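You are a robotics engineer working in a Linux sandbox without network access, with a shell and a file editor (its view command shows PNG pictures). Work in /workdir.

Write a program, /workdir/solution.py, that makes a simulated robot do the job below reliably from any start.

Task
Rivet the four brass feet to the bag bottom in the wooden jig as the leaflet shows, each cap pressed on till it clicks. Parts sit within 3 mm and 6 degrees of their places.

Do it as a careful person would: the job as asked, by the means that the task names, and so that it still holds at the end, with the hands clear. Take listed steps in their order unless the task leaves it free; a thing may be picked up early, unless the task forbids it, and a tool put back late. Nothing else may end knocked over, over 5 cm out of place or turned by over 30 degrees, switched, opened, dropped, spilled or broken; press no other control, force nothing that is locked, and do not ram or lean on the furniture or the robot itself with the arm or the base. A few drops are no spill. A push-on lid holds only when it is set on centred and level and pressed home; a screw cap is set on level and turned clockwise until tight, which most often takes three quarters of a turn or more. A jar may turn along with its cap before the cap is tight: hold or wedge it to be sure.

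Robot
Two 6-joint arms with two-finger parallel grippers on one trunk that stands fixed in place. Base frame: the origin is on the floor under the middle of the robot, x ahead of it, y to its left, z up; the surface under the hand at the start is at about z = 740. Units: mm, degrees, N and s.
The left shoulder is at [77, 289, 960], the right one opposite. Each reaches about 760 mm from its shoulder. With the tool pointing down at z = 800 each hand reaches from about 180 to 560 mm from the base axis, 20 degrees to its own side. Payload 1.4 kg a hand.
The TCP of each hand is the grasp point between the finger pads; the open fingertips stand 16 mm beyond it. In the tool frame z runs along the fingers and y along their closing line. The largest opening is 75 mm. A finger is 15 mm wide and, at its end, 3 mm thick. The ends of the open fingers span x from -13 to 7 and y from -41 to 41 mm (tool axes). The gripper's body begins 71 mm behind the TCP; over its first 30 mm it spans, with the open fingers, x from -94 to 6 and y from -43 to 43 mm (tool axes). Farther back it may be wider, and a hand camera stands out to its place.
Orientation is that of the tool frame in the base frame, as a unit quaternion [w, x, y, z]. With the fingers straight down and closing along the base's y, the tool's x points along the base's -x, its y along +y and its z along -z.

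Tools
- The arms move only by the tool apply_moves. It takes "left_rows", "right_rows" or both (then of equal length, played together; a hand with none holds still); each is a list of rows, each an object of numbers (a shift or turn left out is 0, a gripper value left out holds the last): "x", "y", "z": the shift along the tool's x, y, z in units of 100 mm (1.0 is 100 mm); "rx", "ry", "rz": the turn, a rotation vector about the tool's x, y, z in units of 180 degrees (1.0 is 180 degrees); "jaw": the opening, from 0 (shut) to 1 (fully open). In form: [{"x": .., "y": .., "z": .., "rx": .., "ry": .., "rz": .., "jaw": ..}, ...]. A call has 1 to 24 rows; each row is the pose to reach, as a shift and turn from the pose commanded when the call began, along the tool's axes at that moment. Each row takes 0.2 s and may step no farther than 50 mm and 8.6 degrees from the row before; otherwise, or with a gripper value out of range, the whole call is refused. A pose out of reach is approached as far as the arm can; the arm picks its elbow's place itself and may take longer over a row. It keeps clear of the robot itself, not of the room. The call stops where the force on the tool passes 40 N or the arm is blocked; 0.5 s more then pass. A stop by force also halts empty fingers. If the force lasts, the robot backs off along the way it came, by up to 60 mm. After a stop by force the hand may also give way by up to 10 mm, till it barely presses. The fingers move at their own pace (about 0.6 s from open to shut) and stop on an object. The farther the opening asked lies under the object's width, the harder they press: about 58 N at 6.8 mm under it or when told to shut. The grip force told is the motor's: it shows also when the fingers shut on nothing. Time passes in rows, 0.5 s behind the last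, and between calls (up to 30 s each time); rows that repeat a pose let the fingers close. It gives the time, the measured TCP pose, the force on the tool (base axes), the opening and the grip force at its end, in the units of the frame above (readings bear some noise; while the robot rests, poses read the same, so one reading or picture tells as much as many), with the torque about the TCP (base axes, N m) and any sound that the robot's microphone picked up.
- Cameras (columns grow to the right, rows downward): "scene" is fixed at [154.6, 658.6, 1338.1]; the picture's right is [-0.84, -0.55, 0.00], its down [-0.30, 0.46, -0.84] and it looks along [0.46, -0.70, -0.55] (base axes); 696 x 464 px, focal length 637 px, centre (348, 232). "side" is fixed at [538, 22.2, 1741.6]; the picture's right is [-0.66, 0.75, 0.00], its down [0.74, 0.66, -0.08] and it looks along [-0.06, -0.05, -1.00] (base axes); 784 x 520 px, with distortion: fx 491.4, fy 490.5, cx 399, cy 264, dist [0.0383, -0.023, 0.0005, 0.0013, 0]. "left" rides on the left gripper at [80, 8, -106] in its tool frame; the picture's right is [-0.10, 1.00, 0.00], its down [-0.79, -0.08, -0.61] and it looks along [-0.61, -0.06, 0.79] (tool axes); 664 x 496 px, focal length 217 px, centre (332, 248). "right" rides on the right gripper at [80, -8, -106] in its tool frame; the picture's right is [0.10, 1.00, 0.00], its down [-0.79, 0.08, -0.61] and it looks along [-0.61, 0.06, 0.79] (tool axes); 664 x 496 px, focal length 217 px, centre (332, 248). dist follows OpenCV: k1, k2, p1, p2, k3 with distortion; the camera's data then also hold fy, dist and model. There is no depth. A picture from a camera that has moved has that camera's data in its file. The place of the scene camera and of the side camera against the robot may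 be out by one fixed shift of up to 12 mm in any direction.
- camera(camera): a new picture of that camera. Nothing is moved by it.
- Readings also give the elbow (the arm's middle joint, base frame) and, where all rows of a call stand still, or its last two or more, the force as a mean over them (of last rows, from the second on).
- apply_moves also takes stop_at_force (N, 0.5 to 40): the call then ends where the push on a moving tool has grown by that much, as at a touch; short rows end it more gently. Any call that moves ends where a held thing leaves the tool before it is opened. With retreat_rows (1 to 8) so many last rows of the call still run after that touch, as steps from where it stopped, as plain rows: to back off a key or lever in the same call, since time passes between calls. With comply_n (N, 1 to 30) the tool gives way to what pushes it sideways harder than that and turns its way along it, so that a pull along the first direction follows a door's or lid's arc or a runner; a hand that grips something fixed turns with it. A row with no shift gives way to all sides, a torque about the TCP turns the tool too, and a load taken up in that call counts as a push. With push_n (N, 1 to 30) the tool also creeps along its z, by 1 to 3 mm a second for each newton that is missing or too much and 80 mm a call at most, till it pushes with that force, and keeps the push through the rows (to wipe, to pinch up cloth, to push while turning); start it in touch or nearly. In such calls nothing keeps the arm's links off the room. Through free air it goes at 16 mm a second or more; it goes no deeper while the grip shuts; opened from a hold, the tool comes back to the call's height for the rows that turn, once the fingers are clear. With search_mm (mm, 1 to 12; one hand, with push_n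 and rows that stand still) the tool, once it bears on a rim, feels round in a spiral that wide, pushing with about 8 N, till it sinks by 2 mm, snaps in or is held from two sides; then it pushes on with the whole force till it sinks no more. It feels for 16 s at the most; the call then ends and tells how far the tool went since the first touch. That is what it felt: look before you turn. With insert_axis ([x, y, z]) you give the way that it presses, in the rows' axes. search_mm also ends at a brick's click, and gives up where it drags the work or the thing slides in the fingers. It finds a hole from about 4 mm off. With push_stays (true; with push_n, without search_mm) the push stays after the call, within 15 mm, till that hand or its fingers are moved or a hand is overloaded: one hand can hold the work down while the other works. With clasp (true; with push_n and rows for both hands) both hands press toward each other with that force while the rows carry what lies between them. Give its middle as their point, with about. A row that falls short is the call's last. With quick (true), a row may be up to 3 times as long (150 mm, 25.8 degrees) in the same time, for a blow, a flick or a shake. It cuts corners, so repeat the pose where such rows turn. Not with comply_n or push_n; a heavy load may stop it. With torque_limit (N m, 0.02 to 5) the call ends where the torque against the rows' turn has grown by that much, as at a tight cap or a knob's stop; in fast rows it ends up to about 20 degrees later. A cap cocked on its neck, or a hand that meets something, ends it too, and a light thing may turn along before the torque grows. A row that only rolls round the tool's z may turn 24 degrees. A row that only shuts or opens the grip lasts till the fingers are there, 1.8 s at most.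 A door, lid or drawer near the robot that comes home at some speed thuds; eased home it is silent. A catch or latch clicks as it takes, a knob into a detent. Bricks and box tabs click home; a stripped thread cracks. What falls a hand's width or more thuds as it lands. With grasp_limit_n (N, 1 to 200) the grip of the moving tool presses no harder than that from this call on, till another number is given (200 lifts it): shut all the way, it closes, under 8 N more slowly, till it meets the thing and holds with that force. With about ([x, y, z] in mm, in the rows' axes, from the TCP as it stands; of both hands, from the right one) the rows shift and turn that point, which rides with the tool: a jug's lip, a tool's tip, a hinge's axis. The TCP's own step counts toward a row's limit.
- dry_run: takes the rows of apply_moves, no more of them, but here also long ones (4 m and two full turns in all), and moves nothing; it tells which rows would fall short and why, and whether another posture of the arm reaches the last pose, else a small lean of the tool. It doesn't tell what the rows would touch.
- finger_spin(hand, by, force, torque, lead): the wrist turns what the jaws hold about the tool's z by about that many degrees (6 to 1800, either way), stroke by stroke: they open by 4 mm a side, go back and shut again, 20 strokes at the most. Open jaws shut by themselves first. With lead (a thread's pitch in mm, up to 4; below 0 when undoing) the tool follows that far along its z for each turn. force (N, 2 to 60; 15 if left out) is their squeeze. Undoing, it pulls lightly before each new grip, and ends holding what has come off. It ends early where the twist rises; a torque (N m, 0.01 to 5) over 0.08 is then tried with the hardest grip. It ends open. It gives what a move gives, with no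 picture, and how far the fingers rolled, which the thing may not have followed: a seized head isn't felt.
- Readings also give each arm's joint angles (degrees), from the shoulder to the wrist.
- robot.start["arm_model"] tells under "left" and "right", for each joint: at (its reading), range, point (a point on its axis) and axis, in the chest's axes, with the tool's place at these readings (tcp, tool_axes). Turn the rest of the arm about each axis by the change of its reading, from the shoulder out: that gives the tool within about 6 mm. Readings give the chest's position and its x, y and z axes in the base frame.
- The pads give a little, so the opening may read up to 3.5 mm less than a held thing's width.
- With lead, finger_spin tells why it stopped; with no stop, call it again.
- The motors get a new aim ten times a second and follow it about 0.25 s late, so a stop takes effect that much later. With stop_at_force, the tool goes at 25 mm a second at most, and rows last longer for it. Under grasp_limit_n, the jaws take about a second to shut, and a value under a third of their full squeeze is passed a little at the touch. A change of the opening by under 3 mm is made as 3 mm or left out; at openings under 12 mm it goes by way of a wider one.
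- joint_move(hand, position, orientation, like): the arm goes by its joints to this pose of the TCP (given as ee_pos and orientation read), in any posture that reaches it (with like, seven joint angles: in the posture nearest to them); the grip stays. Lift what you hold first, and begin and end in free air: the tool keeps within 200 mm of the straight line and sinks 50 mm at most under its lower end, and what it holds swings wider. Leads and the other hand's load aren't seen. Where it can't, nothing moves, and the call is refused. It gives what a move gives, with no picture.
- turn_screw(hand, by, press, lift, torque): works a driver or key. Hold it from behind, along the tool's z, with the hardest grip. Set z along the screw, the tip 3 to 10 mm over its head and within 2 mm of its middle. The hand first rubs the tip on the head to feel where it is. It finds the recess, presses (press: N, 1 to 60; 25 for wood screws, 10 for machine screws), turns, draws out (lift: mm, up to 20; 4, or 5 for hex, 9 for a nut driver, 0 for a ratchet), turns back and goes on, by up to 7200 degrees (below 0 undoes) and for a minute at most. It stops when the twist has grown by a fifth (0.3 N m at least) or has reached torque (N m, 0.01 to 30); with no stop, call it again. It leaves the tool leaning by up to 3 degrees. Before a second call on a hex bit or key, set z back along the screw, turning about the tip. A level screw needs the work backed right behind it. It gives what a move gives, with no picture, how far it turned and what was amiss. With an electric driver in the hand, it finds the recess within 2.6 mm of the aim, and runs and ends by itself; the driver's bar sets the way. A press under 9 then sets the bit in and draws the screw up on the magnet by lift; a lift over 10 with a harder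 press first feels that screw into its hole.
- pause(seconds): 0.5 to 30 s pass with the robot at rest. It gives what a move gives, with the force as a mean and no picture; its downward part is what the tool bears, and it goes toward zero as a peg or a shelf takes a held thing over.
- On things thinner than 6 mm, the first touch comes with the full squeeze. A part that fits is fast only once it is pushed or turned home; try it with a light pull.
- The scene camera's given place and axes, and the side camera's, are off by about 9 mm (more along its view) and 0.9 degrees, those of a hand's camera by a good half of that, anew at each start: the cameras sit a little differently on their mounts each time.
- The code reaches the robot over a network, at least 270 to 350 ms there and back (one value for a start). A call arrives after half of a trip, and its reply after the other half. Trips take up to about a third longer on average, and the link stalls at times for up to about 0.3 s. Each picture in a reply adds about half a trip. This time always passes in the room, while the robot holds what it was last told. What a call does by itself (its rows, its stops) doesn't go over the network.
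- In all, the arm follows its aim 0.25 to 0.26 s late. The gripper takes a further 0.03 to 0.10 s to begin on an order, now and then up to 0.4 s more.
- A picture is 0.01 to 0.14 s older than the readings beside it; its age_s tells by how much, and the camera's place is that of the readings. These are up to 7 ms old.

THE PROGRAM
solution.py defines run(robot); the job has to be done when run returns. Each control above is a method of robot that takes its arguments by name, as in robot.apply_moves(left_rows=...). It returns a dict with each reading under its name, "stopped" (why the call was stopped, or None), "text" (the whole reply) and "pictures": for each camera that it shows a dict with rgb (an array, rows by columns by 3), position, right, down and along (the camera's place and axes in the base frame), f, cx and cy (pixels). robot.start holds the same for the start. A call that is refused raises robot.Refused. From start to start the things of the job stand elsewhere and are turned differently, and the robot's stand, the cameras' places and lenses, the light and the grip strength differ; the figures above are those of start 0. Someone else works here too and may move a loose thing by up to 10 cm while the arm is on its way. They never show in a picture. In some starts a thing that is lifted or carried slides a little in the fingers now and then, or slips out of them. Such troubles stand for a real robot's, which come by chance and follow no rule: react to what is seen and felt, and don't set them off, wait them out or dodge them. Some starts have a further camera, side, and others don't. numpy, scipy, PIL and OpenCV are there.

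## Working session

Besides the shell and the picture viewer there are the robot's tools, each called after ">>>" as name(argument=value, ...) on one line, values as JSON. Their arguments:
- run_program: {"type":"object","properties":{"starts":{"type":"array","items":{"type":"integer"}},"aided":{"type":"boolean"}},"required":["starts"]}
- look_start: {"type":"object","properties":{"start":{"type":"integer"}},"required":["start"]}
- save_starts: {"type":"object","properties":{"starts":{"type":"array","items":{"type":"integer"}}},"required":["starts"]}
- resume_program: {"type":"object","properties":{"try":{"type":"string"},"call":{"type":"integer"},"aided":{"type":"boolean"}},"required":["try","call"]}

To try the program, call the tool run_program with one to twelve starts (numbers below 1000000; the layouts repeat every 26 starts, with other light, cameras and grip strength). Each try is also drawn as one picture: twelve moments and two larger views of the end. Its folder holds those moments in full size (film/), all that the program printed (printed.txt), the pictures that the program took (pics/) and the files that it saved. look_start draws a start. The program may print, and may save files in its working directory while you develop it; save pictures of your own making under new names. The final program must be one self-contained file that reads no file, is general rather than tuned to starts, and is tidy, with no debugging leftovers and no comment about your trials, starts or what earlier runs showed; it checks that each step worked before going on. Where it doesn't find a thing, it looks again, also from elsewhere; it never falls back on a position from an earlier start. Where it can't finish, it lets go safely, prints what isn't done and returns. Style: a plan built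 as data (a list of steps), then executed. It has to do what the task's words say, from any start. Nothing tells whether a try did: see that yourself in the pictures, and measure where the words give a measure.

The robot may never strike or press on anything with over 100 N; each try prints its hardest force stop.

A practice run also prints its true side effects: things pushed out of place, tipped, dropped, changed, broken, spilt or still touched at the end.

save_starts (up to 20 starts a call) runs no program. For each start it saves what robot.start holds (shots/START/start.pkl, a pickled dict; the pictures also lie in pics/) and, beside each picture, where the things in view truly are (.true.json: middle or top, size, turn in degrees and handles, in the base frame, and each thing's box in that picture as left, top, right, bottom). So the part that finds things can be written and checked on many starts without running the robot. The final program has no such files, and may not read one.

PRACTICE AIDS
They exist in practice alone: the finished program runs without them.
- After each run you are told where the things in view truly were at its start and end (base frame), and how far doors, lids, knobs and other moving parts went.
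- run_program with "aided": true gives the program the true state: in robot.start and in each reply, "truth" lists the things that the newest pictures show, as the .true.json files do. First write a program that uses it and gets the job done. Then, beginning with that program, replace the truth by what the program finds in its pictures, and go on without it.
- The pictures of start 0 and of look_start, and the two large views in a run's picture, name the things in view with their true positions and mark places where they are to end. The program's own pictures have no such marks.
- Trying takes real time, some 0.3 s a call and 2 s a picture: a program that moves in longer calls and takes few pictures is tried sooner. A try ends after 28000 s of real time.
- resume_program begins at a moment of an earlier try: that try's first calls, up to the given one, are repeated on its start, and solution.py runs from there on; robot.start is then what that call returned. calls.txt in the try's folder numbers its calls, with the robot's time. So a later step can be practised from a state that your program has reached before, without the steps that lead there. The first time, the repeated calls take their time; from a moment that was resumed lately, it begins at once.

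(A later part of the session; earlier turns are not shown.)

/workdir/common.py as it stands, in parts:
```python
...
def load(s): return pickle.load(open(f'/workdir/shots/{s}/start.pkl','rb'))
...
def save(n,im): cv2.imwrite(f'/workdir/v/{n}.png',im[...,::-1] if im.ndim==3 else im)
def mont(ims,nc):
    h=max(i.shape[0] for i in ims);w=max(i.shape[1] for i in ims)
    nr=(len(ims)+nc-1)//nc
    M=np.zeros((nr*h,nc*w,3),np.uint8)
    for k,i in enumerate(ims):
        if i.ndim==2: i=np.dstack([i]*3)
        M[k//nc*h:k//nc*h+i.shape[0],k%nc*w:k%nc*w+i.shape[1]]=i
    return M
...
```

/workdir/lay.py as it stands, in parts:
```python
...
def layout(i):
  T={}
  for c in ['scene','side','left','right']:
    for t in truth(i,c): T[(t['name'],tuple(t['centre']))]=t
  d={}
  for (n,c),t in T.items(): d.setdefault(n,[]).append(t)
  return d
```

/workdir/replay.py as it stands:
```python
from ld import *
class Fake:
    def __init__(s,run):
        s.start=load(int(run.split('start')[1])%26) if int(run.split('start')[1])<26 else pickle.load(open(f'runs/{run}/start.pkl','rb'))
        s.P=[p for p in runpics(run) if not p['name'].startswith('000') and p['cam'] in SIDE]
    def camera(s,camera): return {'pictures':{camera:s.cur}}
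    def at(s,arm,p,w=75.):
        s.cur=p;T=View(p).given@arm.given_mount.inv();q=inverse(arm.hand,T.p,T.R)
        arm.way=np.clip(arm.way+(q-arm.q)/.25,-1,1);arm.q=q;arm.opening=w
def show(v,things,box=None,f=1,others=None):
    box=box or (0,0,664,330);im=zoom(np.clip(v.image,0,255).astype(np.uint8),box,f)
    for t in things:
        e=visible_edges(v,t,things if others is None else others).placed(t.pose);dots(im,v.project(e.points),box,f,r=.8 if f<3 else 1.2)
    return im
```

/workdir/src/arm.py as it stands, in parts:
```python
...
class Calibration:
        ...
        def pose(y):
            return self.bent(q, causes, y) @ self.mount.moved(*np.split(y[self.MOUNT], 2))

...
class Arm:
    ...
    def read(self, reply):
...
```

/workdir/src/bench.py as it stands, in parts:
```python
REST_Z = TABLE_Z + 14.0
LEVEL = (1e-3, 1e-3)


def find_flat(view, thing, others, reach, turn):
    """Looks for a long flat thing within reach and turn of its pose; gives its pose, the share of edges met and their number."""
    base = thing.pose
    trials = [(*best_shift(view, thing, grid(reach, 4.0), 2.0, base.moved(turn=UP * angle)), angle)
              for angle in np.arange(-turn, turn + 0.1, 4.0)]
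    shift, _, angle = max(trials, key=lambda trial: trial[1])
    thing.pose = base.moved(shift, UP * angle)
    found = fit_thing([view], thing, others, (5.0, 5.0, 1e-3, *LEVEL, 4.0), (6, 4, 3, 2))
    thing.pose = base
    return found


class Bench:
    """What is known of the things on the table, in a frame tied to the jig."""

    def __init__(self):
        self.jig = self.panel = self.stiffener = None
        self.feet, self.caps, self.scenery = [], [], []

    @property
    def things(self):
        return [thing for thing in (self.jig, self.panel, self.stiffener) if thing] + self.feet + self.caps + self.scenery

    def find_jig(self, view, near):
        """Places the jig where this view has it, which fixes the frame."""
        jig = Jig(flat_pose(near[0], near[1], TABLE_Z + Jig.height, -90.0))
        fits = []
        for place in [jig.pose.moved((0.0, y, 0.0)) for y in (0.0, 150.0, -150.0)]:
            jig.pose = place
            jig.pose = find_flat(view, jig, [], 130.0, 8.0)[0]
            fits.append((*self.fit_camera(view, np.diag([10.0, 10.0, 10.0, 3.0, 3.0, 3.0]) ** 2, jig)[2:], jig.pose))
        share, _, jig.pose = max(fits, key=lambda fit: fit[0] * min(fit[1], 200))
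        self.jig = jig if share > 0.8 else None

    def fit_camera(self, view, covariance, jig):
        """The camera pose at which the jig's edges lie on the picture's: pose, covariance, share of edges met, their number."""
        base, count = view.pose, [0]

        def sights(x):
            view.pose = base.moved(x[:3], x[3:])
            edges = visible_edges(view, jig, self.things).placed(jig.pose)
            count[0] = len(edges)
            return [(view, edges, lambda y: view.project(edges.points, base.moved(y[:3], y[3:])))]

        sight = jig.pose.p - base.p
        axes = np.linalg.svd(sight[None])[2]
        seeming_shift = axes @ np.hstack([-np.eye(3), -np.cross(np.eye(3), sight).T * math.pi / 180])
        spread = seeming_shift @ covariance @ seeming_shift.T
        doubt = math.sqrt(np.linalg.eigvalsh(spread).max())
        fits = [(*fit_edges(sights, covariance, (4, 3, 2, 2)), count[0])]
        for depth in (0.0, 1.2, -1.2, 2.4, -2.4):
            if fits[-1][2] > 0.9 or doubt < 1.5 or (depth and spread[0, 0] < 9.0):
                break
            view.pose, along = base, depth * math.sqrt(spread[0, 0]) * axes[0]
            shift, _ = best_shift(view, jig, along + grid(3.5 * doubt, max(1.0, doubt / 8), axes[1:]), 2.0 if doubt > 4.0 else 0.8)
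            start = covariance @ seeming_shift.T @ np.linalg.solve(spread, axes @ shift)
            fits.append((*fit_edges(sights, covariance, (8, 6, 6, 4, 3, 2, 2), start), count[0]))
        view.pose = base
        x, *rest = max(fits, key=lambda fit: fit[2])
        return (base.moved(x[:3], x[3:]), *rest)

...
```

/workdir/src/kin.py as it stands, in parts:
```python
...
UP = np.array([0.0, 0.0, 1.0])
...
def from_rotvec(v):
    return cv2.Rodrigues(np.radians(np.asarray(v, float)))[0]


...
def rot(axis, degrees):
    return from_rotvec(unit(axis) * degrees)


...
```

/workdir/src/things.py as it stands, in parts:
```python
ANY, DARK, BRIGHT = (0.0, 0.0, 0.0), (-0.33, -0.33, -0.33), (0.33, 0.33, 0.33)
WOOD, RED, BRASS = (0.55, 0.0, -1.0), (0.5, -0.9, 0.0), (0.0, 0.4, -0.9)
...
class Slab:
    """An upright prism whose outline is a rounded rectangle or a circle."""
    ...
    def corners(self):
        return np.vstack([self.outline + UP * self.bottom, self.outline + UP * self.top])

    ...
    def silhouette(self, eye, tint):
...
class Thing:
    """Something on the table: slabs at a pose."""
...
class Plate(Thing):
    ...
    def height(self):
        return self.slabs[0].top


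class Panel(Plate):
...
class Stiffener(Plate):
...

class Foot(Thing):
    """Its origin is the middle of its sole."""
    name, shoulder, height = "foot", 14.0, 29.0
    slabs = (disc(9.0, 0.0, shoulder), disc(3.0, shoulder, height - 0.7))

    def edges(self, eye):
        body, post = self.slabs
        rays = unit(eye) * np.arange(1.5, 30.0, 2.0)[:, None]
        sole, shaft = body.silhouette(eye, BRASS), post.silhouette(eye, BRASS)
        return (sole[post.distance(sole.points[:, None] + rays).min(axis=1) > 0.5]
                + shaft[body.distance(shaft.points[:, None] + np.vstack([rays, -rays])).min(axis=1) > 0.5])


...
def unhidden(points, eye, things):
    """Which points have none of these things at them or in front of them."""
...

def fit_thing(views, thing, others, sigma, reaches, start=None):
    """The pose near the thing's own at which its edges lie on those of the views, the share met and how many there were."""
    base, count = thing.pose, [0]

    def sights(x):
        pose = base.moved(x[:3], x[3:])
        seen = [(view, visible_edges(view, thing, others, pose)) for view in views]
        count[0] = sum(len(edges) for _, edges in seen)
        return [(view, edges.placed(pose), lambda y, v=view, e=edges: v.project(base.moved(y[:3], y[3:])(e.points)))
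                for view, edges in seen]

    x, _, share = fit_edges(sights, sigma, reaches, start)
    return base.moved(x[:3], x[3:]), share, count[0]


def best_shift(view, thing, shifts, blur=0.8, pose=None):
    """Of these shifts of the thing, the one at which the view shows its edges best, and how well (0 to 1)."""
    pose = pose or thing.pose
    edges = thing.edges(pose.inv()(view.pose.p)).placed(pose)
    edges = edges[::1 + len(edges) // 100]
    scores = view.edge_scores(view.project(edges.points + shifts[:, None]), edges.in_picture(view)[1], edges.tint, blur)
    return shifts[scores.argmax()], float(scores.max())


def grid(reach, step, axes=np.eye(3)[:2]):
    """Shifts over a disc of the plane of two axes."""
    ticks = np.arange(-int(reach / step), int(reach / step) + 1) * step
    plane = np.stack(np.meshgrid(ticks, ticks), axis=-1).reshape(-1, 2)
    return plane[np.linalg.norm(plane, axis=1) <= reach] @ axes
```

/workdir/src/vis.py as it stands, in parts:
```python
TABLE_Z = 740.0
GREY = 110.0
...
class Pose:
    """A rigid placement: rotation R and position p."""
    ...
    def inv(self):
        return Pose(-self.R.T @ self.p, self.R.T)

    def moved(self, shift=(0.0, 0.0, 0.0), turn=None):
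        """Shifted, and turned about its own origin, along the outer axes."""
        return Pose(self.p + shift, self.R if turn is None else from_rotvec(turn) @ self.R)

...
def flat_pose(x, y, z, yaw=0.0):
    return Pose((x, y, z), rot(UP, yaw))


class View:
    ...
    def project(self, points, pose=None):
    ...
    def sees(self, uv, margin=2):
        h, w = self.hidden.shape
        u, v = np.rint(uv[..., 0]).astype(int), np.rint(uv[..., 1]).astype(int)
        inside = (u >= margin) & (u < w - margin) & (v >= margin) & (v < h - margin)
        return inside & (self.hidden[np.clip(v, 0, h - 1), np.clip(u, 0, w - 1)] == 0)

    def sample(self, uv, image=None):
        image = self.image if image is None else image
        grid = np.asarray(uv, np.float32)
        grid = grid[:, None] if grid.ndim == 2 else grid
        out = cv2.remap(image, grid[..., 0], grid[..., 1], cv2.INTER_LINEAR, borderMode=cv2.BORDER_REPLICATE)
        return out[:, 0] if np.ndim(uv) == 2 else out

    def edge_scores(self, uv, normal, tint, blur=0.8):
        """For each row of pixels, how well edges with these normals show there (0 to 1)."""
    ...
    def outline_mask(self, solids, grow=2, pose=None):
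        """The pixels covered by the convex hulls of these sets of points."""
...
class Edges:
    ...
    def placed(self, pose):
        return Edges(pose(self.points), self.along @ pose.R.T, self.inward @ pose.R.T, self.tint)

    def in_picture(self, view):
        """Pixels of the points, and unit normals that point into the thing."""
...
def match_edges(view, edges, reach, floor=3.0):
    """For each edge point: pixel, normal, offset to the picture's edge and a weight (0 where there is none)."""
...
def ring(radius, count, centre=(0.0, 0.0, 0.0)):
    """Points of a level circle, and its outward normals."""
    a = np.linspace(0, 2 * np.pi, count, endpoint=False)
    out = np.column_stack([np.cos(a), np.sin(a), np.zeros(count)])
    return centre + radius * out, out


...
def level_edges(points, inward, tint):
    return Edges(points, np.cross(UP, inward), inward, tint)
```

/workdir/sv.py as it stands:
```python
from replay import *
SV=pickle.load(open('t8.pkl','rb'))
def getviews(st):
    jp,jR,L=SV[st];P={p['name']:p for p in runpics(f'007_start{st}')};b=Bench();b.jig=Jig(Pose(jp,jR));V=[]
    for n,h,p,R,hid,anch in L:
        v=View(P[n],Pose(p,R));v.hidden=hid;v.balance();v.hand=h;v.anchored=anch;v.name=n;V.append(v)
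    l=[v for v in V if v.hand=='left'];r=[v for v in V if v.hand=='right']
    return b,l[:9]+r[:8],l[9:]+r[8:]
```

View /workdir/v/a.png

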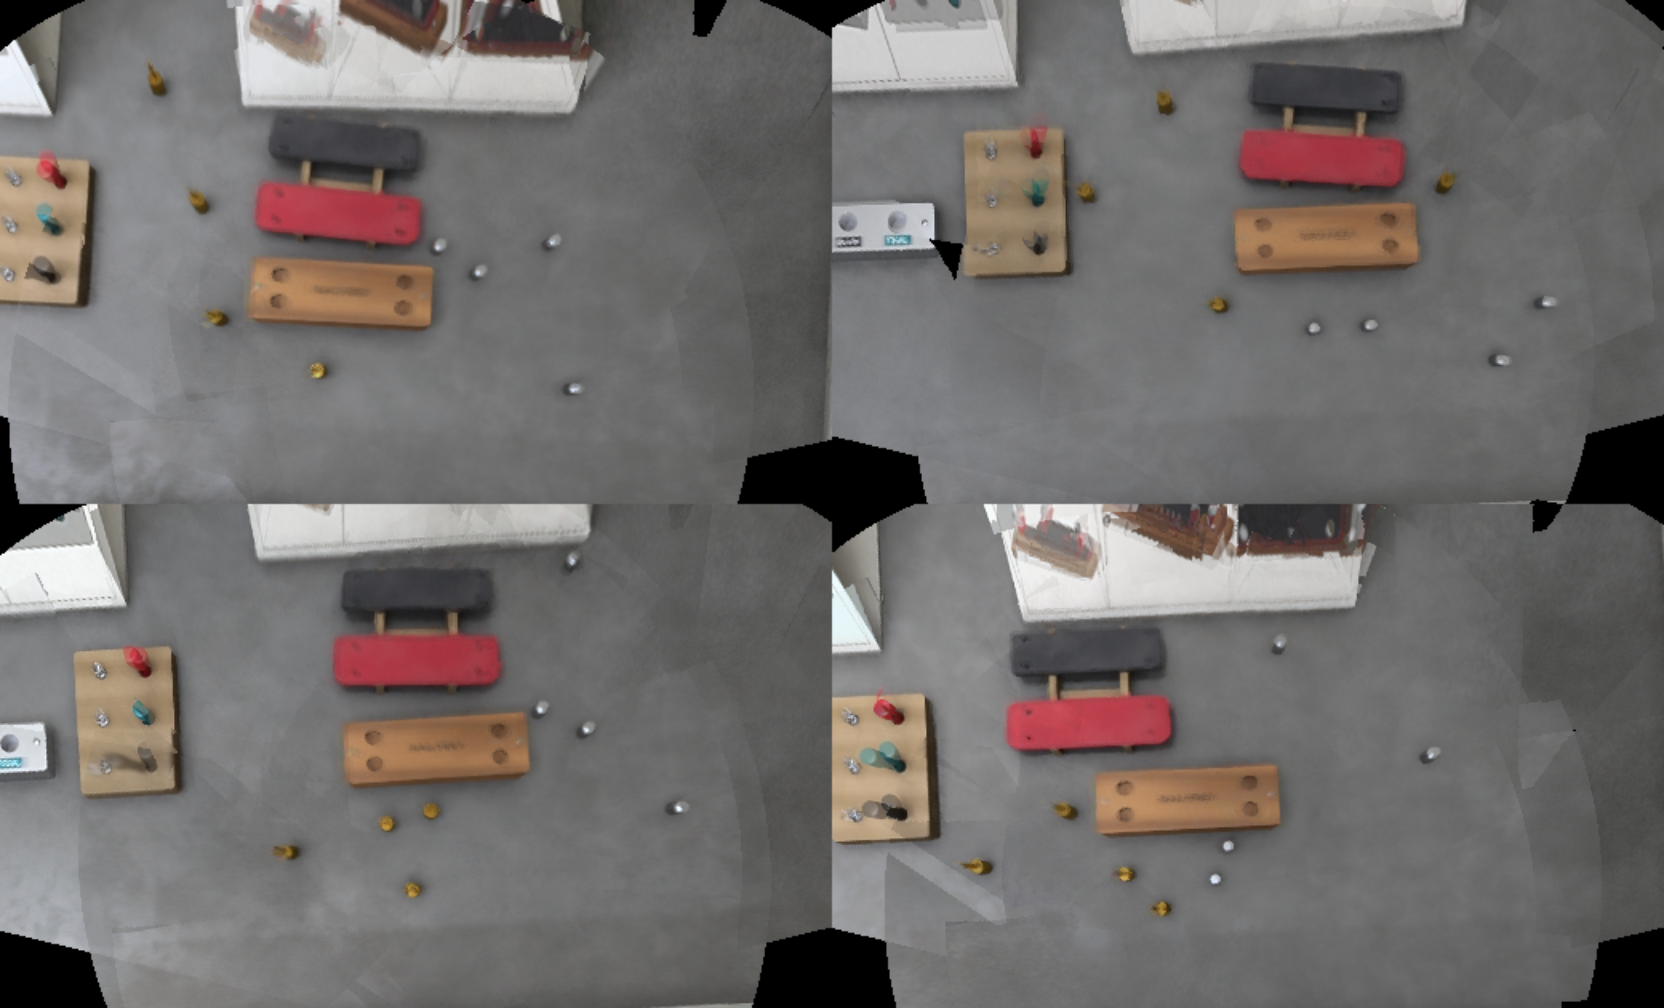

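```bash
cd /workdir && python - <<'EOF'
s=open('src/things.py').read()
a=s.index("def best_shift");b=s.index("def grid(")
s=s[:a]+'''def shift_scores(view, thing, pose, shifts, blur=0.8):
    """How well the view shows the thing's edges at each of these shifts of a pose (0 to 1)."""
    edges = thing.edges(pose.inv()(view.pose.p)).placed(pose)
    edges = edges[::1 + len(edges) // 100]
    return view.edge_scores(view.project(edges.points + shifts[:, None]), edges.in_picture(view)[1], edges.tint, blur)


def best_pose(views, thing, poses, shifts, blur=0.8):
    """Of these poses, each with these shifts, the one at which the views show the thing best, and how well."""
    scores = np.array([np.mean([shift_scores(view, thing, pose, shifts, blur) for view in views], axis=0) for pose in poses])
    k, j = np.unravel_index(scores.argmax(), scores.shape)
    return poses[k].moved(shifts[j]), float(scores[k, j])


'''+s[b:]
s=s.replace('''def fit_thing(views, thing, others, sigma, reaches, start=None):
    """The pose near the thing's own at which its edges lie on those of the views, the share met and how many there were."""
    base, count = thing.pose, [0]
''','''def fit_thing(views, thing, base, others, sigma, reaches, start=None):
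    """The pose near base at which the thing's edges lie on those of the views, the share met and how many there were."""
    count = [0]
''')
open('src/things.py','w').write(s)
s=open('src/bench.py').read()
a=s.index("REST_Z");b=s.index("class Bench")
s='''REST_Z = TABLE_Z + 14.0
CELL = 2.0
MAP = np.stack(np.meshgrid(np.arange(210.0, 830.0, CELL), np.arange(-540.0, 540.0, CELL), [TABLE_Z + 7.0], indexing="ij"), axis=-1)[:, :, 0]


def lying(shift, turn=1e-3):
    """The spread of the pose of a thing that lies flat at a known height."""
    return shift, shift, 1e-3, 1e-3, 1e-3, turn


def find_flat(views, thing, near, others, reach, turn):
    """Looks for a long flat thing within reach and turn of a pose; gives its pose, the share of edges met and their number."""
    poses = [near.moved(turn=UP * angle) for angle in np.arange(-turn, turn + 0.1, 4.0)]
    rough, _ = best_pose(views, thing, poses, grid(reach, 3.0), 2.0)
    return fit_thing(views, thing, rough, others, lying(5.0, 4.0), (6, 4, 3, 2))


def from_above(view, things=()):
    """The view's colours on the map of the table, and where it shows the table well."""
    uv = view.project(MAP)
    sight = view.pose.p - MAP
    distance = np.linalg.norm(sight, axis=2)
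    seen = view.sees(uv) & (sight[..., 2] > 0.45 * distance) & (distance < 520.0)
    covered = view.outline_mask([thing.pose(slab.corners()) for thing in things for slab in thing.slabs], 3)
    return view.sample(uv), seen & (view.sample(uv, covered) == 0)


def patches(mask, least_area):
    """The map points of each large patch of a mask."""
    mask = cv2.morphologyEx(mask.astype(np.uint8), cv2.MORPH_OPEN, np.ones((3, 3), np.uint8))
    mask = cv2.morphologyEx(cv2.morphologyEx(mask, cv2.MORPH_CLOSE, np.ones((5, 5), np.uint8)), cv2.MORPH_OPEN, np.ones((13, 13), np.uint8))
    count, labels, stats, _ = cv2.connectedComponentsWithStats(mask)
    return [MAP[labels == k] for k in range(1, count) if stats[k, cv2.CC_STAT_AREA] * CELL ** 2 > least_area]


def leaflet_behind(points):
    """A standing sheet that leans back from the near edge of a white patch."""
    ys = np.unique(points[:, 1])
    xs = np.array([points[points[:, 1] == y, 0].min() for y in ys])
    half = len(ys) // 2
    slope = np.clip(np.median((xs[half:2 * half] - xs[:half]) / (ys[half:2 * half] - ys[:half])), -0.2, 0.2)
    x0 = np.median(xs - slope * ys)
    along = ys[xs - slope * ys - x0 < 12.0]
    y = (along.min() + along.max()) / 2
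    R = rot(UP, -math.degrees(math.atan(slope))) @ rot([0, 1, 0], 25.0)
    return Thing(Pose((x0 + slope * y + 4.0, y, TABLE_Z), R), (Slab(40.0, np.ptp(along) + 4.0, 1.0, 0.0, 300.0, x=20.0),))


def block_at(points):
    """A low wooden block over a patch, with room for whatever stands on it."""
    (x, y), (length, width), angle = cv2.minAreaRect(points[:, :2].astype(np.float32))
    inner = Slab(max(length - 46.0, 10.0), max(width - 46.0, 10.0), 4.0, 0.0, 42.0)
    return Thing(flat_pose(x, y, TABLE_Z, angle), (Slab(length, width, 4.0, 0.0, 13.0), inner))


def odd_spots(views, things):
    """Places where something small stands out from the bare table, the plainest first, each with how brassy it is."""
    odd, brass, count = np.zeros((3,) + MAP.shape[:2], np.float32)
    for view in views:
        colours, seen = from_above(view, things)
        weight = seen.astype(np.float32)
        filler = cv2.blur(colours * weight[..., None], (31, 31)) / (cv2.blur(weight, (31, 31))[..., None] + 1e-3)
        colours = np.where(seen[..., None], colours, filler)
        table = cv2.medianBlur(np.clip(colours, 0, 255).astype(np.uint8), 13).astype(np.float32)
        weight *= (np.ptp(table, axis=2) < 25.0) & (np.abs(table.mean(axis=2) - GREY) < 55.0)
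        odd += weight * np.minimum(np.abs(colours - table).max(axis=2), 40.0)
        brass += weight * (colours[..., 1] - colours[..., 2]) / (colours.sum(axis=2) + 30.0)
        count += weight
    odd, brass = (cv2.GaussianBlur(total / np.maximum(count, 1.0), (0, 0), 2.5) for total in (odd, brass))
    peaks = (odd == cv2.dilate(odd, np.ones((11, 11), np.uint8))) & (odd > 6.0)
    return [(MAP[peaks][k], brass[peaks][k], odd[peaks][k]) for k in np.argsort(-odd[peaks])[:20]]


def best_views(views, point, things, most):
    """The views that show a point from nearest and steepest."""
    around = point + ring(12.0, 6)[0]
    views = [view for view in views if view.sees(view.project(around)).all() and unhidden(around, view.pose.p, things).sum() > 3]
    return sorted(views, key=lambda view: np.sum((view.pose.p - point) ** 2) / (view.pose.p[2] - TABLE_Z))[:most]


'''+s[b:]
s=s.replace('''        for place in [jig.pose.moved((0.0, y, 0.0)) for y in (0.0, 150.0, -150.0)]:
            jig.pose = place
            jig.pose = find_flat(view, jig, [], 130.0, 8.0)[0]
''','''        for place in [jig.pose.moved((0.0, y, 0.0)) for y in (0.0, 150.0, -150.0)]:
            jig.pose = find_flat([view], jig, place, [], 130.0, 8.0)[0]
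''')
s=s.replace('''            shift, _ = best_shift(view, jig, along + grid(3.5 * doubt, max(1.0, doubt / 8), axes[1:]), 2.0 if doubt > 4.0 else 0.8)
            start = covariance @ seeming_shift.T @ np.linalg.solve(spread, axes @ shift)''','''            shifts = along + grid(3.5 * doubt, max(1.0, doubt / 8), axes[1:])
            shift = shifts[shift_scores(view, jig, jig.pose, shifts, 2.0 if doubt > 4.0 else 0.8).argmax()]
            start = covariance @ seeming_shift.T @ np.linalg.solve(spread, axes @ shift)''')
s+='''
    def find_plates(self, views):
        """Finds the panel, the stiffener behind it and the rest that they lie on."""
        near = self.jig.pose.moved((100.0, 0.0, REST_Z - self.jig.pose.p[2]))
        plates = []
        for kind, reach, turn in ((Panel, 160.0, 12.0), (Stiffener, 40.0, 4.0)):
            plate = kind(near)
            for _ in range(2):
                chosen = best_views(views, plate.pose.p, [], 4)
                if not chosen:
                    return
                plate.pose, share, count = find_flat(chosen, plate, plate.pose, [self.jig] + plates, reach, turn)
                reach, turn = 12.0, 4.0
            print(plate.name, plate.pose.p, plate.pose.yaw, share, count)
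            if share < 0.6:
                return
            plates.append(plate)
            near = plate.pose @ Pose((0.0, 87.0, 0.0))
        self.panel, self.stiffener = plates
        self.rest = Rest(self.panel.pose @ Pose((0.0, 44.0, 0.0)))

    def find_scenery(self, views):
        """Notes the leaflets and the wooden blocks that are not part of the job."""
        white, wood, count = np.zeros((3,) + MAP.shape[:2])
        for view in views:
            colours, seen = from_above(view)
            red, green, blue = np.moveaxis(colours / (colours.sum(axis=2, keepdims=True) + 10.0), 2, 0)
            white += seen & (colours.min(axis=2) > 1.55 * GREY)
            wood += seen & (red - blue > 0.1) & (green - blue > 0.04)
            count += seen
        free = np.min([thing.distance(MAP) for thing in (self.jig, self.rest)], axis=0) > 15.0
        leaflets = [leaflet_behind(points) for points in patches(white > 0.5 * count, 2500.0)]
        blocks = [block_at(points) for points in patches((wood > 0.5 * count) & free, 4000.0)]
        self.scenery = leaflets + [block for block in blocks if all(leaflet.distance(block.pose.p) > 40.0 for leaflet in leaflets)]

    def find_parts(self, views):
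        found = []
        for spot, brass, odd in odd_spots(views, self.things):
            part = (Foot if brass > 0.06 else Cap)(flat_pose(spot[0], spot[1], TABLE_Z))
            chosen = best_views(views, spot, self.things, 4)
            if not chosen:
                continue
            rough, score = best_pose(chosen, part, [part.pose], grid(14.0, 1.0))
            part.pose, share, count = fit_thing(chosen, part, rough, self.things, lying(2.0), (2, 2))
            found.append((part, brass, odd, score, share, count))
        return found
'''
s=s.replace("self.jig = self.panel = self.stiffener = None","self.jig = self.panel = self.stiffener = self.rest = None").replace("(self.jig, self.panel, self.stiffener) if thing","(self.jig, self.panel, self.stiffener, self.rest) if thing")
open('src/bench.py','w').write(s)
s=open('src/things.py').read()
s=s.replace('''class Foot(Thing):''','''class Rest(Thing):
    """The two rails and the bar that carry the plates; its origin is the middle of its top."""
    slabs = (Slab(10.0, 150.0, 1.0, -14.0, 0.0, x=-45.0), Slab(10.0, 150.0, 1.0, -14.0, 0.0, x=45.0), Slab(90.0, 10.0, 1.0, -14.0, -8.0))


class Foot(Thing):''')
open('src/things.py','w').write(s)
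EOF
cat > t10.py <<'EOF'
from sv import *
OUT={}
for st in (1,2,4,9,12,13,14,17):
    t0=time.time();b,V,W=getviews(st);b.find_plates(V);b.find_scenery(V);d=layout(st)
    T=d['red bottom panel'][0];X=flat_pose(*T['centre'][:2],REST_Z,T['yaw'])@b.panel.pose.inv()
    print(st,'scenery',[(X(t.pose.p)[:2].round().tolist(),(2*t.slabs[0].half).round().tolist()) for t in b.scenery],'stiff rel',b.panel.pose.inv()(b.stiffener.pose.p))
    F=b.find_parts(V);TT=np.array([t['centre'][:2] for n in('brass bag foot','rivet cap') for t in d[n]]);good=[];bad=[]
    for p,br,odd,sc,sh,n in F:
        e=np.linalg.norm(TT-X(p.pose.p)[:2],axis=1).min();(good if e<8 else bad).append((p,'%s %.2f %d %.2f %.2f'%(p.name[0],br,odd,sc,sh)))
    print('  ok',len(good),[g[1] for g in good]);print('  bad',[g[1] for g in bad][:5],round(time.time()-t0,1))
    OUT[st]=([(g[0].name,g[0].pose.p) for g in good],b.panel.pose.p,b.panel.pose.R,b.stiffener.pose.p,b.stiffener.pose.R)
pickle.dump(OUT,open('t10.pkl','wb'))
EOF
OMP_NUM_THREADS=1 python t10.py
```

```text
red panel [557.64  98.34 754.  ] -96.03001806040353 0.6915739268680445 629
stiffener [640.52  86.57 754.  ] -96.55250615234881 0.5990338164251208 621Traceback (most recent call last):
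  File "/workdir/t10.py", line 4, in <module>
    t0=time.time();b,V,W=getviews(st);b.find_plates(V);b.find_scenery(V);d=layout(st)
                                                       ~~~~~~~~~~~~~~^^^
  File "/workdir/src/bench.py", line 177, in find_scenery
    free = np.min([thing.distance(MAP) for thing in (self.jig, self.rest)], axis=0) > 15.0
                   ^^^^^^^^^^^^^^
AttributeError: 'NoneType' object has no attribute 'distance'
```

```bash
cd /workdir && cat > t11.py <<'EOF'
from sv import *
b,V,W=getviews(1);ims=[]
P=Panel(flat_pose(557.64,98.34,754,-96.03));S=Stiffener(flat_pose(640.52,86.57,754,-96.55))
ch=best_views(V,S.pose.p,[],2)+best_views(W,S.pose.p,[],2)
for v in ch:
    c=v.project((P.pose.p+S.pose.p)/2).astype(int);box=(max(c[0]-150,0),max(c[1]-90,0),c[0]+150,c[1]+90);ims.append(show(v,[P,S],box,3))
save('a',mont(ims,2))
EOF
python t11.py
```

```text
(no output)
```

View /workdir/v/a.png

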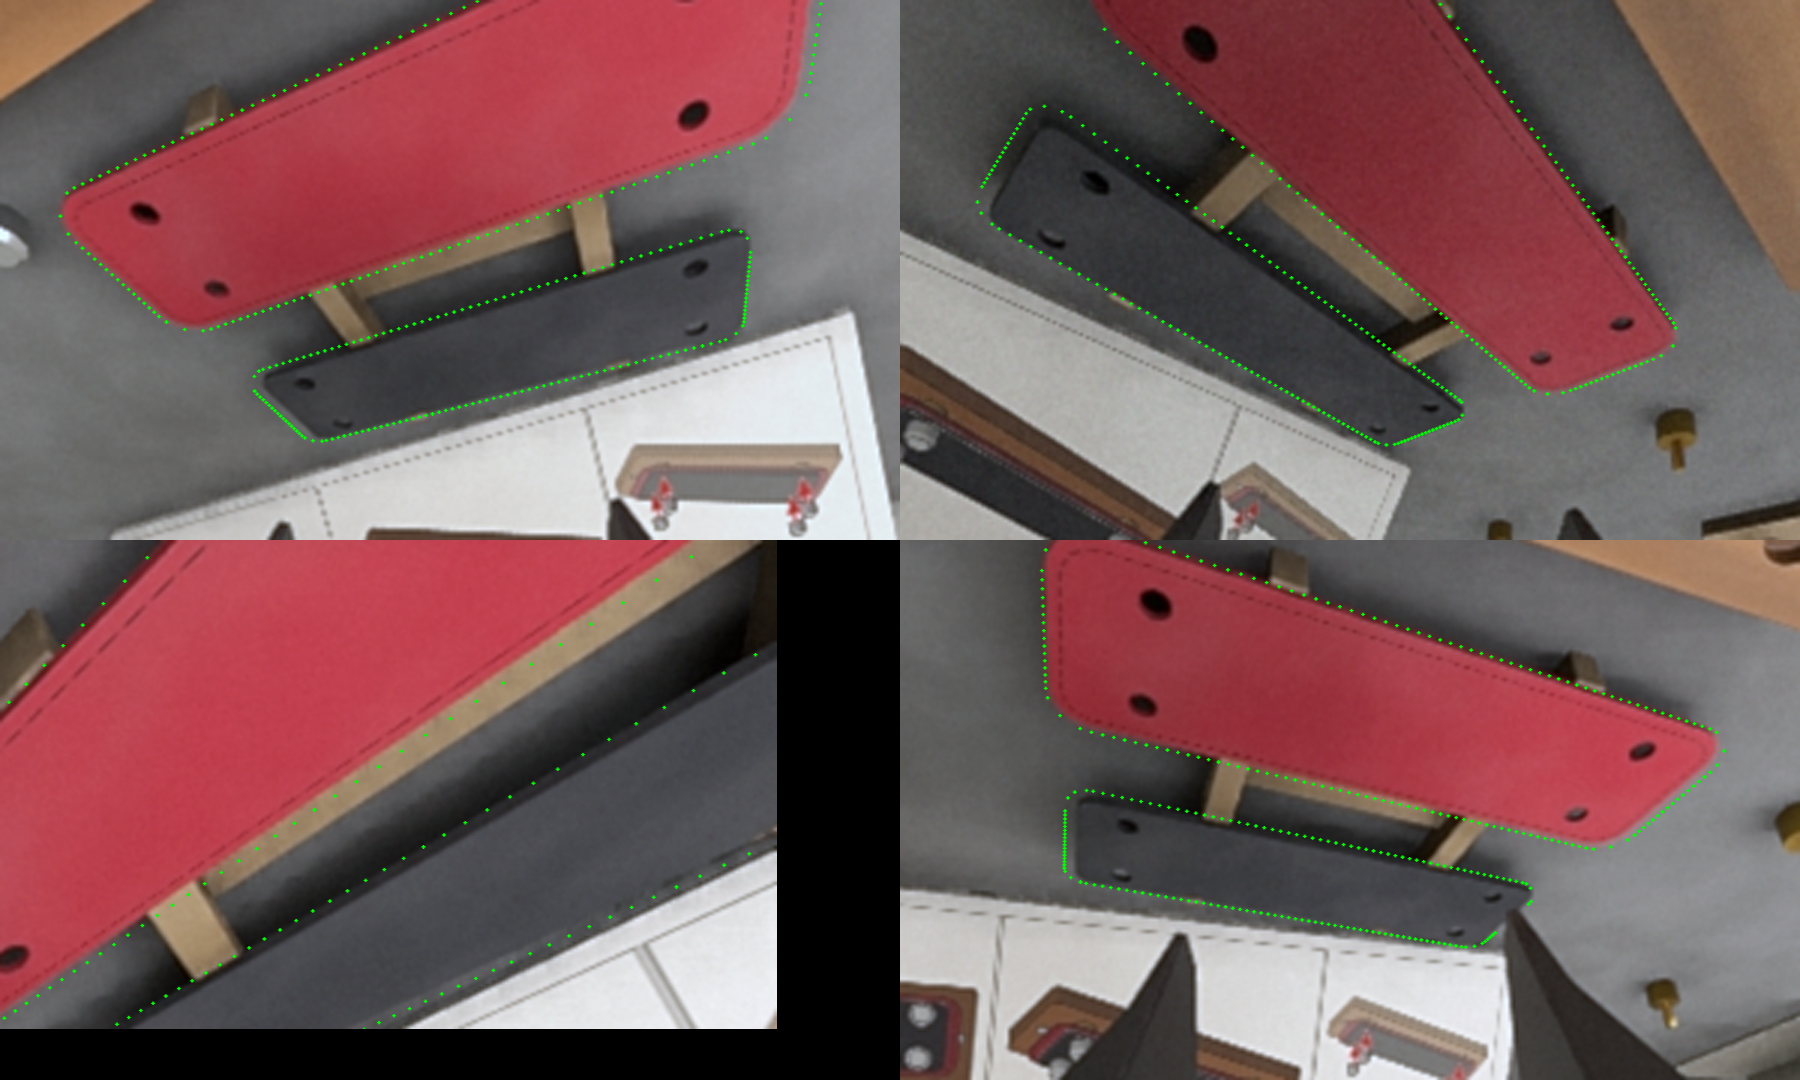

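```bash
cd /workdir && cat > t12.py <<'EOF'
from sv import *
def pedges(eye,L,W,r,t,hx,hy,hr,tint,htint):
    s=Slab(L,W,r,0,t);e=s.silhouette(eye,tint);n=len(e)
    for sx in (-1,1):
        for sy in (-1,1): e=e+level_edges(*ring(hr,12,(sx*hx,sy*hy,t)),htint)
    return e,np.arange(len(e))>=n
for kind,dims,tint,ht in ((Panel,[199.6,57.6,12,3,75,16,3.8],RED,(.6,0,0)),(Stiffener,[184,50,8,4,75,16,3.8],ANY,BRIGHT)):
  for st in (1,2,4,9,12,13,14,17):
    b,V,W=getviews(st);near=b.jig.pose.moved((100,0,-1));pl=Panel(near)
    pose=find_flat(best_views(V,near.p,[],4),pl,near,[],160,12)[0]
    if kind is Stiffener: pose=pose@Pose((0,87,0))
    vs=[v for v in best_views(V+W,pose.p,[],14) if v.anchored and v.hand];d=np.array(dims,float)
    for reach in (4,3,2,2,2):
        H=np.diag([.01]*6+[.01]*6);g=np.zeros(12);S=[]
        for v in vs:
            e,hole=pedges(pose.inv()(v.pose.p),*d,tint,ht);k=v.sees(v.project(pose(e.points)));e=e[k];hole=hole[k]
            uv,nr,off,w=match_edges(v,e.placed(pose),reach);w=w/(1+(off/max(.6,reach/3))**2)**2;P=e.points;S+=list((w>0)&(np.abs(off)<1))
            def J(dP): return np.sum((v.project(pose(P+.01*dP))-uv)*nr,1)/.01
            sx=np.sign(P)*[1,0,0];sy=np.sign(P)*[0,1,0];hh=hole[:,None]
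            Jg=np.column_stack([J(k) for k in np.eye(3)]+[J(np.cross(k,P)*np.pi/180) for k in np.eye(3)]+[J(sx*~hh/2),J(sy*~hh/2),J(sx*hh),J(sy*hh),J(e.inward*hh),J(-e.inward*~hh*((np.abs(e.inward[:,:2])>.1).all(1))[:,None])*-.3])
            H+=Jg.T@(Jg*w[:,None]);g+=Jg.T@(w*off)
        x=np.linalg.solve(H,g);pose=pose@Pose(x[:3],from_rotvec(x[3:6]));d[[0,1,4,5,6,2]]+=x[6:]
    print(kind.name,st,'z',pose.p[2].round(2),'tilt',(pose.R[2,:2]*57.3).round(2),d,np.mean(S).round(2),len(vs))
EOF
OMP_NUM_THREADS=1 python t12.py
```

```text
red panel 1 z 752.8 tilt [-0.02 -0.53] [198.5   56.89  12.33   3.    74.71  15.97   3.63] 0.93 13
red panel 2 z 752.85 tilt [-0.  -0.3] [198.88  56.28  12.08   3.    74.72  15.98   3.6 ] 0.92 14
red panel 4 z 753.1 tilt [-0.68 -0.22] [198.86  56.47  12.17   3.    75.12  15.62   3.48] 0.58 13
red panel 9 z 753.13 tilt [ 0.14 -0.34] [198.93  56.78  12.44   3.    74.58  16.02   3.74] 0.9 14
red panel 12 z 752.61 tilt [-0.   -1.18] [199.29  57.63  12.27   3.    74.87  16.24   3.81] 0.93 14
red panel 13 z 753.15 tilt [-0.08 -0.63] [198.18  57.17  13.05   3.    74.44  16.1    3.64] 0.91 13
red panel 14 z 752.95 tilt [-0.14 -0.23] [199.01  57.11  12.67   3.    74.74  16.12   3.42] 0.9 12
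red panel 17 z 752.93 tilt [-0.05 -0.32] [199.53  57.15  12.89   3.    74.82  16.07   3.69] 0.88 13
stiffener 1 z 752.63 tilt [0.23 0.42] [182.31  45.95   4.4    4.    74.93  16.13   3.38] 0.69 11
stiffener 2 z 752.82 tilt [0.05 1.36] [182.91  45.94   6.27   4.    74.76  15.74   3.61] 0.65 13
stiffener 4 z 754.66 tilt [ 0.06 -2.31] [185.09  46.05   9.11   4.    74.84  17.92   4.41] 0.49 12
stiffener 9 z 753.06 tilt [0.19 1.  ] [182.86  46.2    5.62   4.    74.74  15.77   3.48] 0.71 14
stiffener 12 z 752.42 tilt [-0.02  0.26] [182.88  47.     6.19   4.    74.8   16.06   3.66] 0.79 14
stiffener 13 z 752.69 tilt [-0.15  0.55] [183.05  46.17   6.2    4.    74.99  16.01   3.5 ] 0.74 12
stiffener 14 z 752.91 tilt [-0.2  -0.32] [182.47  48.34   7.2    4.    74.83  16.7    3.56] 0.6 12
stiffener 17 z 752.93 tilt [ 0.08 -0.05] [182.61  47.61   5.81   4.    74.69  16.     3.74] 0.77 13
```

```bash
cd /workdir && sed -i 's/s=Slab(L,W,r,0,t);e=s.silhouette(eye,tint);n=len(e)/s=Slab(L,W,r,0,t);f=s.facing(eye);e=level_edges(s.outline+UP*t,-s.out,BRIGHT)[f>.25]+level_edges(s.outline+UP*t,-s.out,ANY)[f<.05];n=len(e)/; s/for kind,dims,tint,ht in ((Panel,\[199.6,57.6,12,3,75,16,3.8\],RED,(.6,0,0)),/for kind,dims,tint,ht in (/; s/ANY,BRIGHT)):/ANY,BRIGHT),):/; s/\[184,50,8,4/[183,49,7,4/' t12.py && OMP_NUM_THREADS=1 python t12.py
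python - <<'EOF'
s=open('/workdir/src/bench.py').read()
s=s.replace("if share < 0.6:","if share < 0.3:").replace("            print(plate.name, plate.pose.p, plate.pose.yaw, share, count)\n","")
open('/workdir/src/bench.py','w').write(s)
EOF
OMP_NUM_THREADS=1 python t10.py
```

```text
stiffener 1 z 752.54 tilt [-0.48  0.48] [181.28  48.61   6.35   4.    74.35  16.02   3.46] 0.78 11
stiffener 2 z 752.76 tilt [-0.07  0.54] [182.62  49.59   8.13   4.    74.58  15.83   3.61] 0.75 13
stiffener 4 z 754.44 tilt [-0.8  -1.72] [184.28  48.79  10.45   4.    74.68  17.54   4.71] 0.44 12
stiffener 9 z 753.21 tilt [0.04 0.13] [182.39  49.03   6.7    4.    74.51  15.9    3.47] 0.87 14
stiffener 12 z 752.43 tilt [-0.05  0.05] [182.85  49.01   7.     4.    74.75  15.87   3.68] 0.88 14
stiffener 13 z 752.96 tilt [-0.1 -0.3] [182.46  49.36   7.23   4.    74.74  16.08   3.45] 0.83 12
stiffener 14 z 752.98 tilt [-0.38  0.89] [181.89  49.46   6.91   4.    74.67  15.95   3.61] 0.72 12
stiffener 17 z 752.91 tilt [ 0.07 -0.22] [182.76  49.59   7.     4.    74.64  15.85   3.72] 0.83 13
1 scenery [([670.0, 501.0], [40.0, 74.0]), ([705.0, 10.0], [40.0, 418.0]), ([558.0, 421.0], [54.0, 98.0])] stiff rel [ 3.01 83.66 -0.  ]
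  ok 9 ['f 0.11 36 0.43 0.52', 'f 0.14 32 0.93 0.64', 'f 0.09 29 0.74 0.46', 'c -0.00 29 0.68 0.73', 'c -0.00 29 0.51 0.63', 'c -0.01 27 0.43 0.56', 'f 0.13 27 0.86 0.63', 'c -0.01 26 0.57 0.62', 'f 0.09 24 0.66 0.51']
  bad ['f 0.06 32 0.14 0.33', 'c 0.06 30 0.25 0.50', 'c 0.02 30 0.33 0.55', 'c 0.03 25 0.23 0.50', 'c 0.01 22 0.27 0.48'] 5.9
2 scenery [([723.0, 450.0], [40.0, 184.0]), ([764.0, 14.0], [40.0, 348.0]), ([570.0, 359.0], [126.0, 180.0])] stiff rel [ 0.86 81.1  -0.  ]
  ok 8 ['f 0.16 36 0.78 0.71', 'f 0.16 36 0.71 0.62', 'f 0.16 36 0.61 0.57', 'c -0.00 29 0.68 0.78', 'f 0.13 29 0.75 0.63', 'c -0.00 29 0.79 0.85', 'c -0.01 28 0.84 0.80', 'c -0.00 27 0.66 0.74']
  bad ['c 0.00 30 0.16 0.49', 'c 0.00 30 0.16 0.47', 'c 0.01 24 0.15 0.51', 'c -0.00 22 0.24 0.47', 'c 0.00 22 0.33 0.48'] 5.8
4 scenery [([287.0, 486.0], [40.0, 98.0]), ([667.0, 506.0], [40.0, 82.0]), ([722.0, 99.0], [40.0, 320.0])] stiff rel [ 0.4  81.67  0.  ]
  ok 9 ['f 0.15 34 0.88 0.48', 'f 0.11 29 0.88 0.49', 'c -0.01 28 0.74 0.62', 'f 0.07 27 0.77 0.58', 'c -0.00 27 0.66 0.65', 'f 0.08 26 0.87 0.52', 'c -0.00 24 0.49 0.30', 'c -0.01 24 0.40 0.40', 'f 0.08 24 0.75 0.52']
  bad ['c 0.05 33 0.34 0.45', 'c 0.05 32 0.38 0.48', 'c 0.01 31 0.28 0.38', 'c 0.06 29 0.28 0.43', 'c 0.05 28 0.23 0.41'] 5.7
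9 scenery [([671.0, 503.0], [40.0, 68.0]), ([704.0, 71.0], [40.0, 420.0]), ([519.0, 458.0], [173.0, 133.0])] stiff rel [-0.38 85.47 -0.  ]
  ok 8 ['f 0.14 37 0.54 0.51', 'f 0.14 37 0.60 0.63', 'f 0.16 36 0.87 0.71', 'c -0.01 31 0.79 0.77', 'c -0.01 30 0.64 0.75', 'f 0.11 30 0.88 0.60', 'c -0.01 29 0.84 0.74', 'c -0.00 28 0.46 0.62']
  bad ['c 0.01 25 0.22 0.56', 'c 0.01 22 0.21 0.50', 'c -0.00 22 0.28 0.68', 'c 0.00 20 0.21 0.58', 'c 0.00 20 0.21 0.50'] 5.8
12 scenery [([730.0, 382.0], [40.0, 246.0]), ([778.0, -28.0], [40.0, 278.0]), ([574.0, 262.0], [182.0, 125.0])] stiff rel [ 1.08 84.62 -0.  ]
  ok 8 ['f 0.16 34 0.86 0.64', 'f 0.13 30 0.79 0.71', 'c -0.00 30 0.71 0.73', 'c -0.00 30 0.67 0.74', 'f 0.11 30 0.82 0.72', 'c -0.00 30 0.84 0.84', 'c -0.00 29 0.68 0.78', 'f 0.09 24 0.83 0.70']
  bad ['c 0.00 29 0.30 0.56', 'c -0.01 28 0.39 0.62', 'c -0.01 24 0.36 0.46', 'c -0.00 22 0.38 0.33', 'c -0.01 22 0.38 0.50'] 5.9
13 scenery [([467.0, 488.0], [40.0, 48.0]), ([671.0, 428.0], [40.0, 218.0]), ([712.0, -84.0], [40.0, 356.0]), ([517.0, 312.0], [181.0, 129.0])] stiff rel [-0.29 83.73 -0.  ]
  ok 8 ['f 0.15 36 0.50 0.61', 'f 0.17 36 0.89 0.62', 'f 0.15 32 0.87 0.60', 'f 0.10 29 0.92 0.63', 'c -0.01 29 0.67 0.64', 'c -0.00 27 0.77 0.72', 'c 0.00 27 0.47 0.56', 'c -0.00 27 0.70 0.79']
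  bad ['c 0.01 29 0.23 0.37', 'c 0.01 28 0.20 0.42', 'c 0.02 27 0.13 0.40', 'c -0.01 26 0.47 0.68', 'c -0.00 26 0.33 0.55'] 5.9
14 scenery [([721.0, 445.0], [40.0, 172.0]), ([775.0, 51.0], [40.0, 272.0]), ([588.0, 359.0], [146.0, 124.0])] stiff rel [ 1.37 85.22 -0.  ]
  ok 8 ['f 0.15 36 0.69 0.50', 'f 0.15 36 0.76 0.67', 'f 0.16 36 0.87 0.62', 'f 0.11 30 0.84 0.62', 'c -0.00 30 0.63 0.67', 'c -0.00 29 0.61 0.65', 'c -0.00 29 0.65 0.72', 'c -0.00 28 0.53 0.64']
  bad ['c 0.06 35 0.37 0.41', 'c -0.00 28 0.34 0.35', 'c 0.01 26 0.24 0.47', 'c 0.02 26 0.17 0.45', 'c 0.03 23 0.24 0.50'] 5.8
17 scenery [([725.0, 385.0], [40.0, 254.0]), ([764.0, -155.0], [40.0, 388.0]), ([569.0, 264.0], [181.0, 127.0])] stiff rel [ 0.05 85.4  -0.  ]
  ok 8 ['f 0.15 37 0.75 0.75', 'f 0.14 35 0.72 0.69', 'f 0.17 34 0.85 0.70', 'c 0.00 31 0.57 0.74', 'c -0.00 30 0.63 0.73', 'c 0.00 30 0.57 0.70', 'c -0.00 30 0.72 0.73', 'f 0.09 26 0.89 0.67']
  bad ['c -0.01 31 0.24 0.52', 'c 0.01 26 0.29 0.53', 'c -0.01 26 0.50 0.57', 'c -0.00 24 0.32 0.45', 'c 0.01 24 0.26 0.59'] 5.9
```

```bash
cd /workdir && cat > t13.py <<'EOF'
from sv import *
O=pickle.load(open('t10.pkl','rb'));ims=[]
for st in (2,4,12,14):
    b,V,W=getviews(st)
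    for kind in ('foot','cap'):
      for n,p in [x for x in O[st][0] if x[0]==kind][:2]:
        t=(Foot if n=='foot' else Cap)(Pose(p));vs=best_views(V+W,p,[b.jig],5)
        for v in (vs[0],vs[2]):
            c=v.project(p+UP*8).astype(int);box=(c[0]-24,c[1]-24,c[0]+24,c[1]+24)
            if min(box)>=0: ims.append(show(v,[t],box,5))
save('a',mont(ims,8))
EOF
python t13.py
```

```text
(no output)
```

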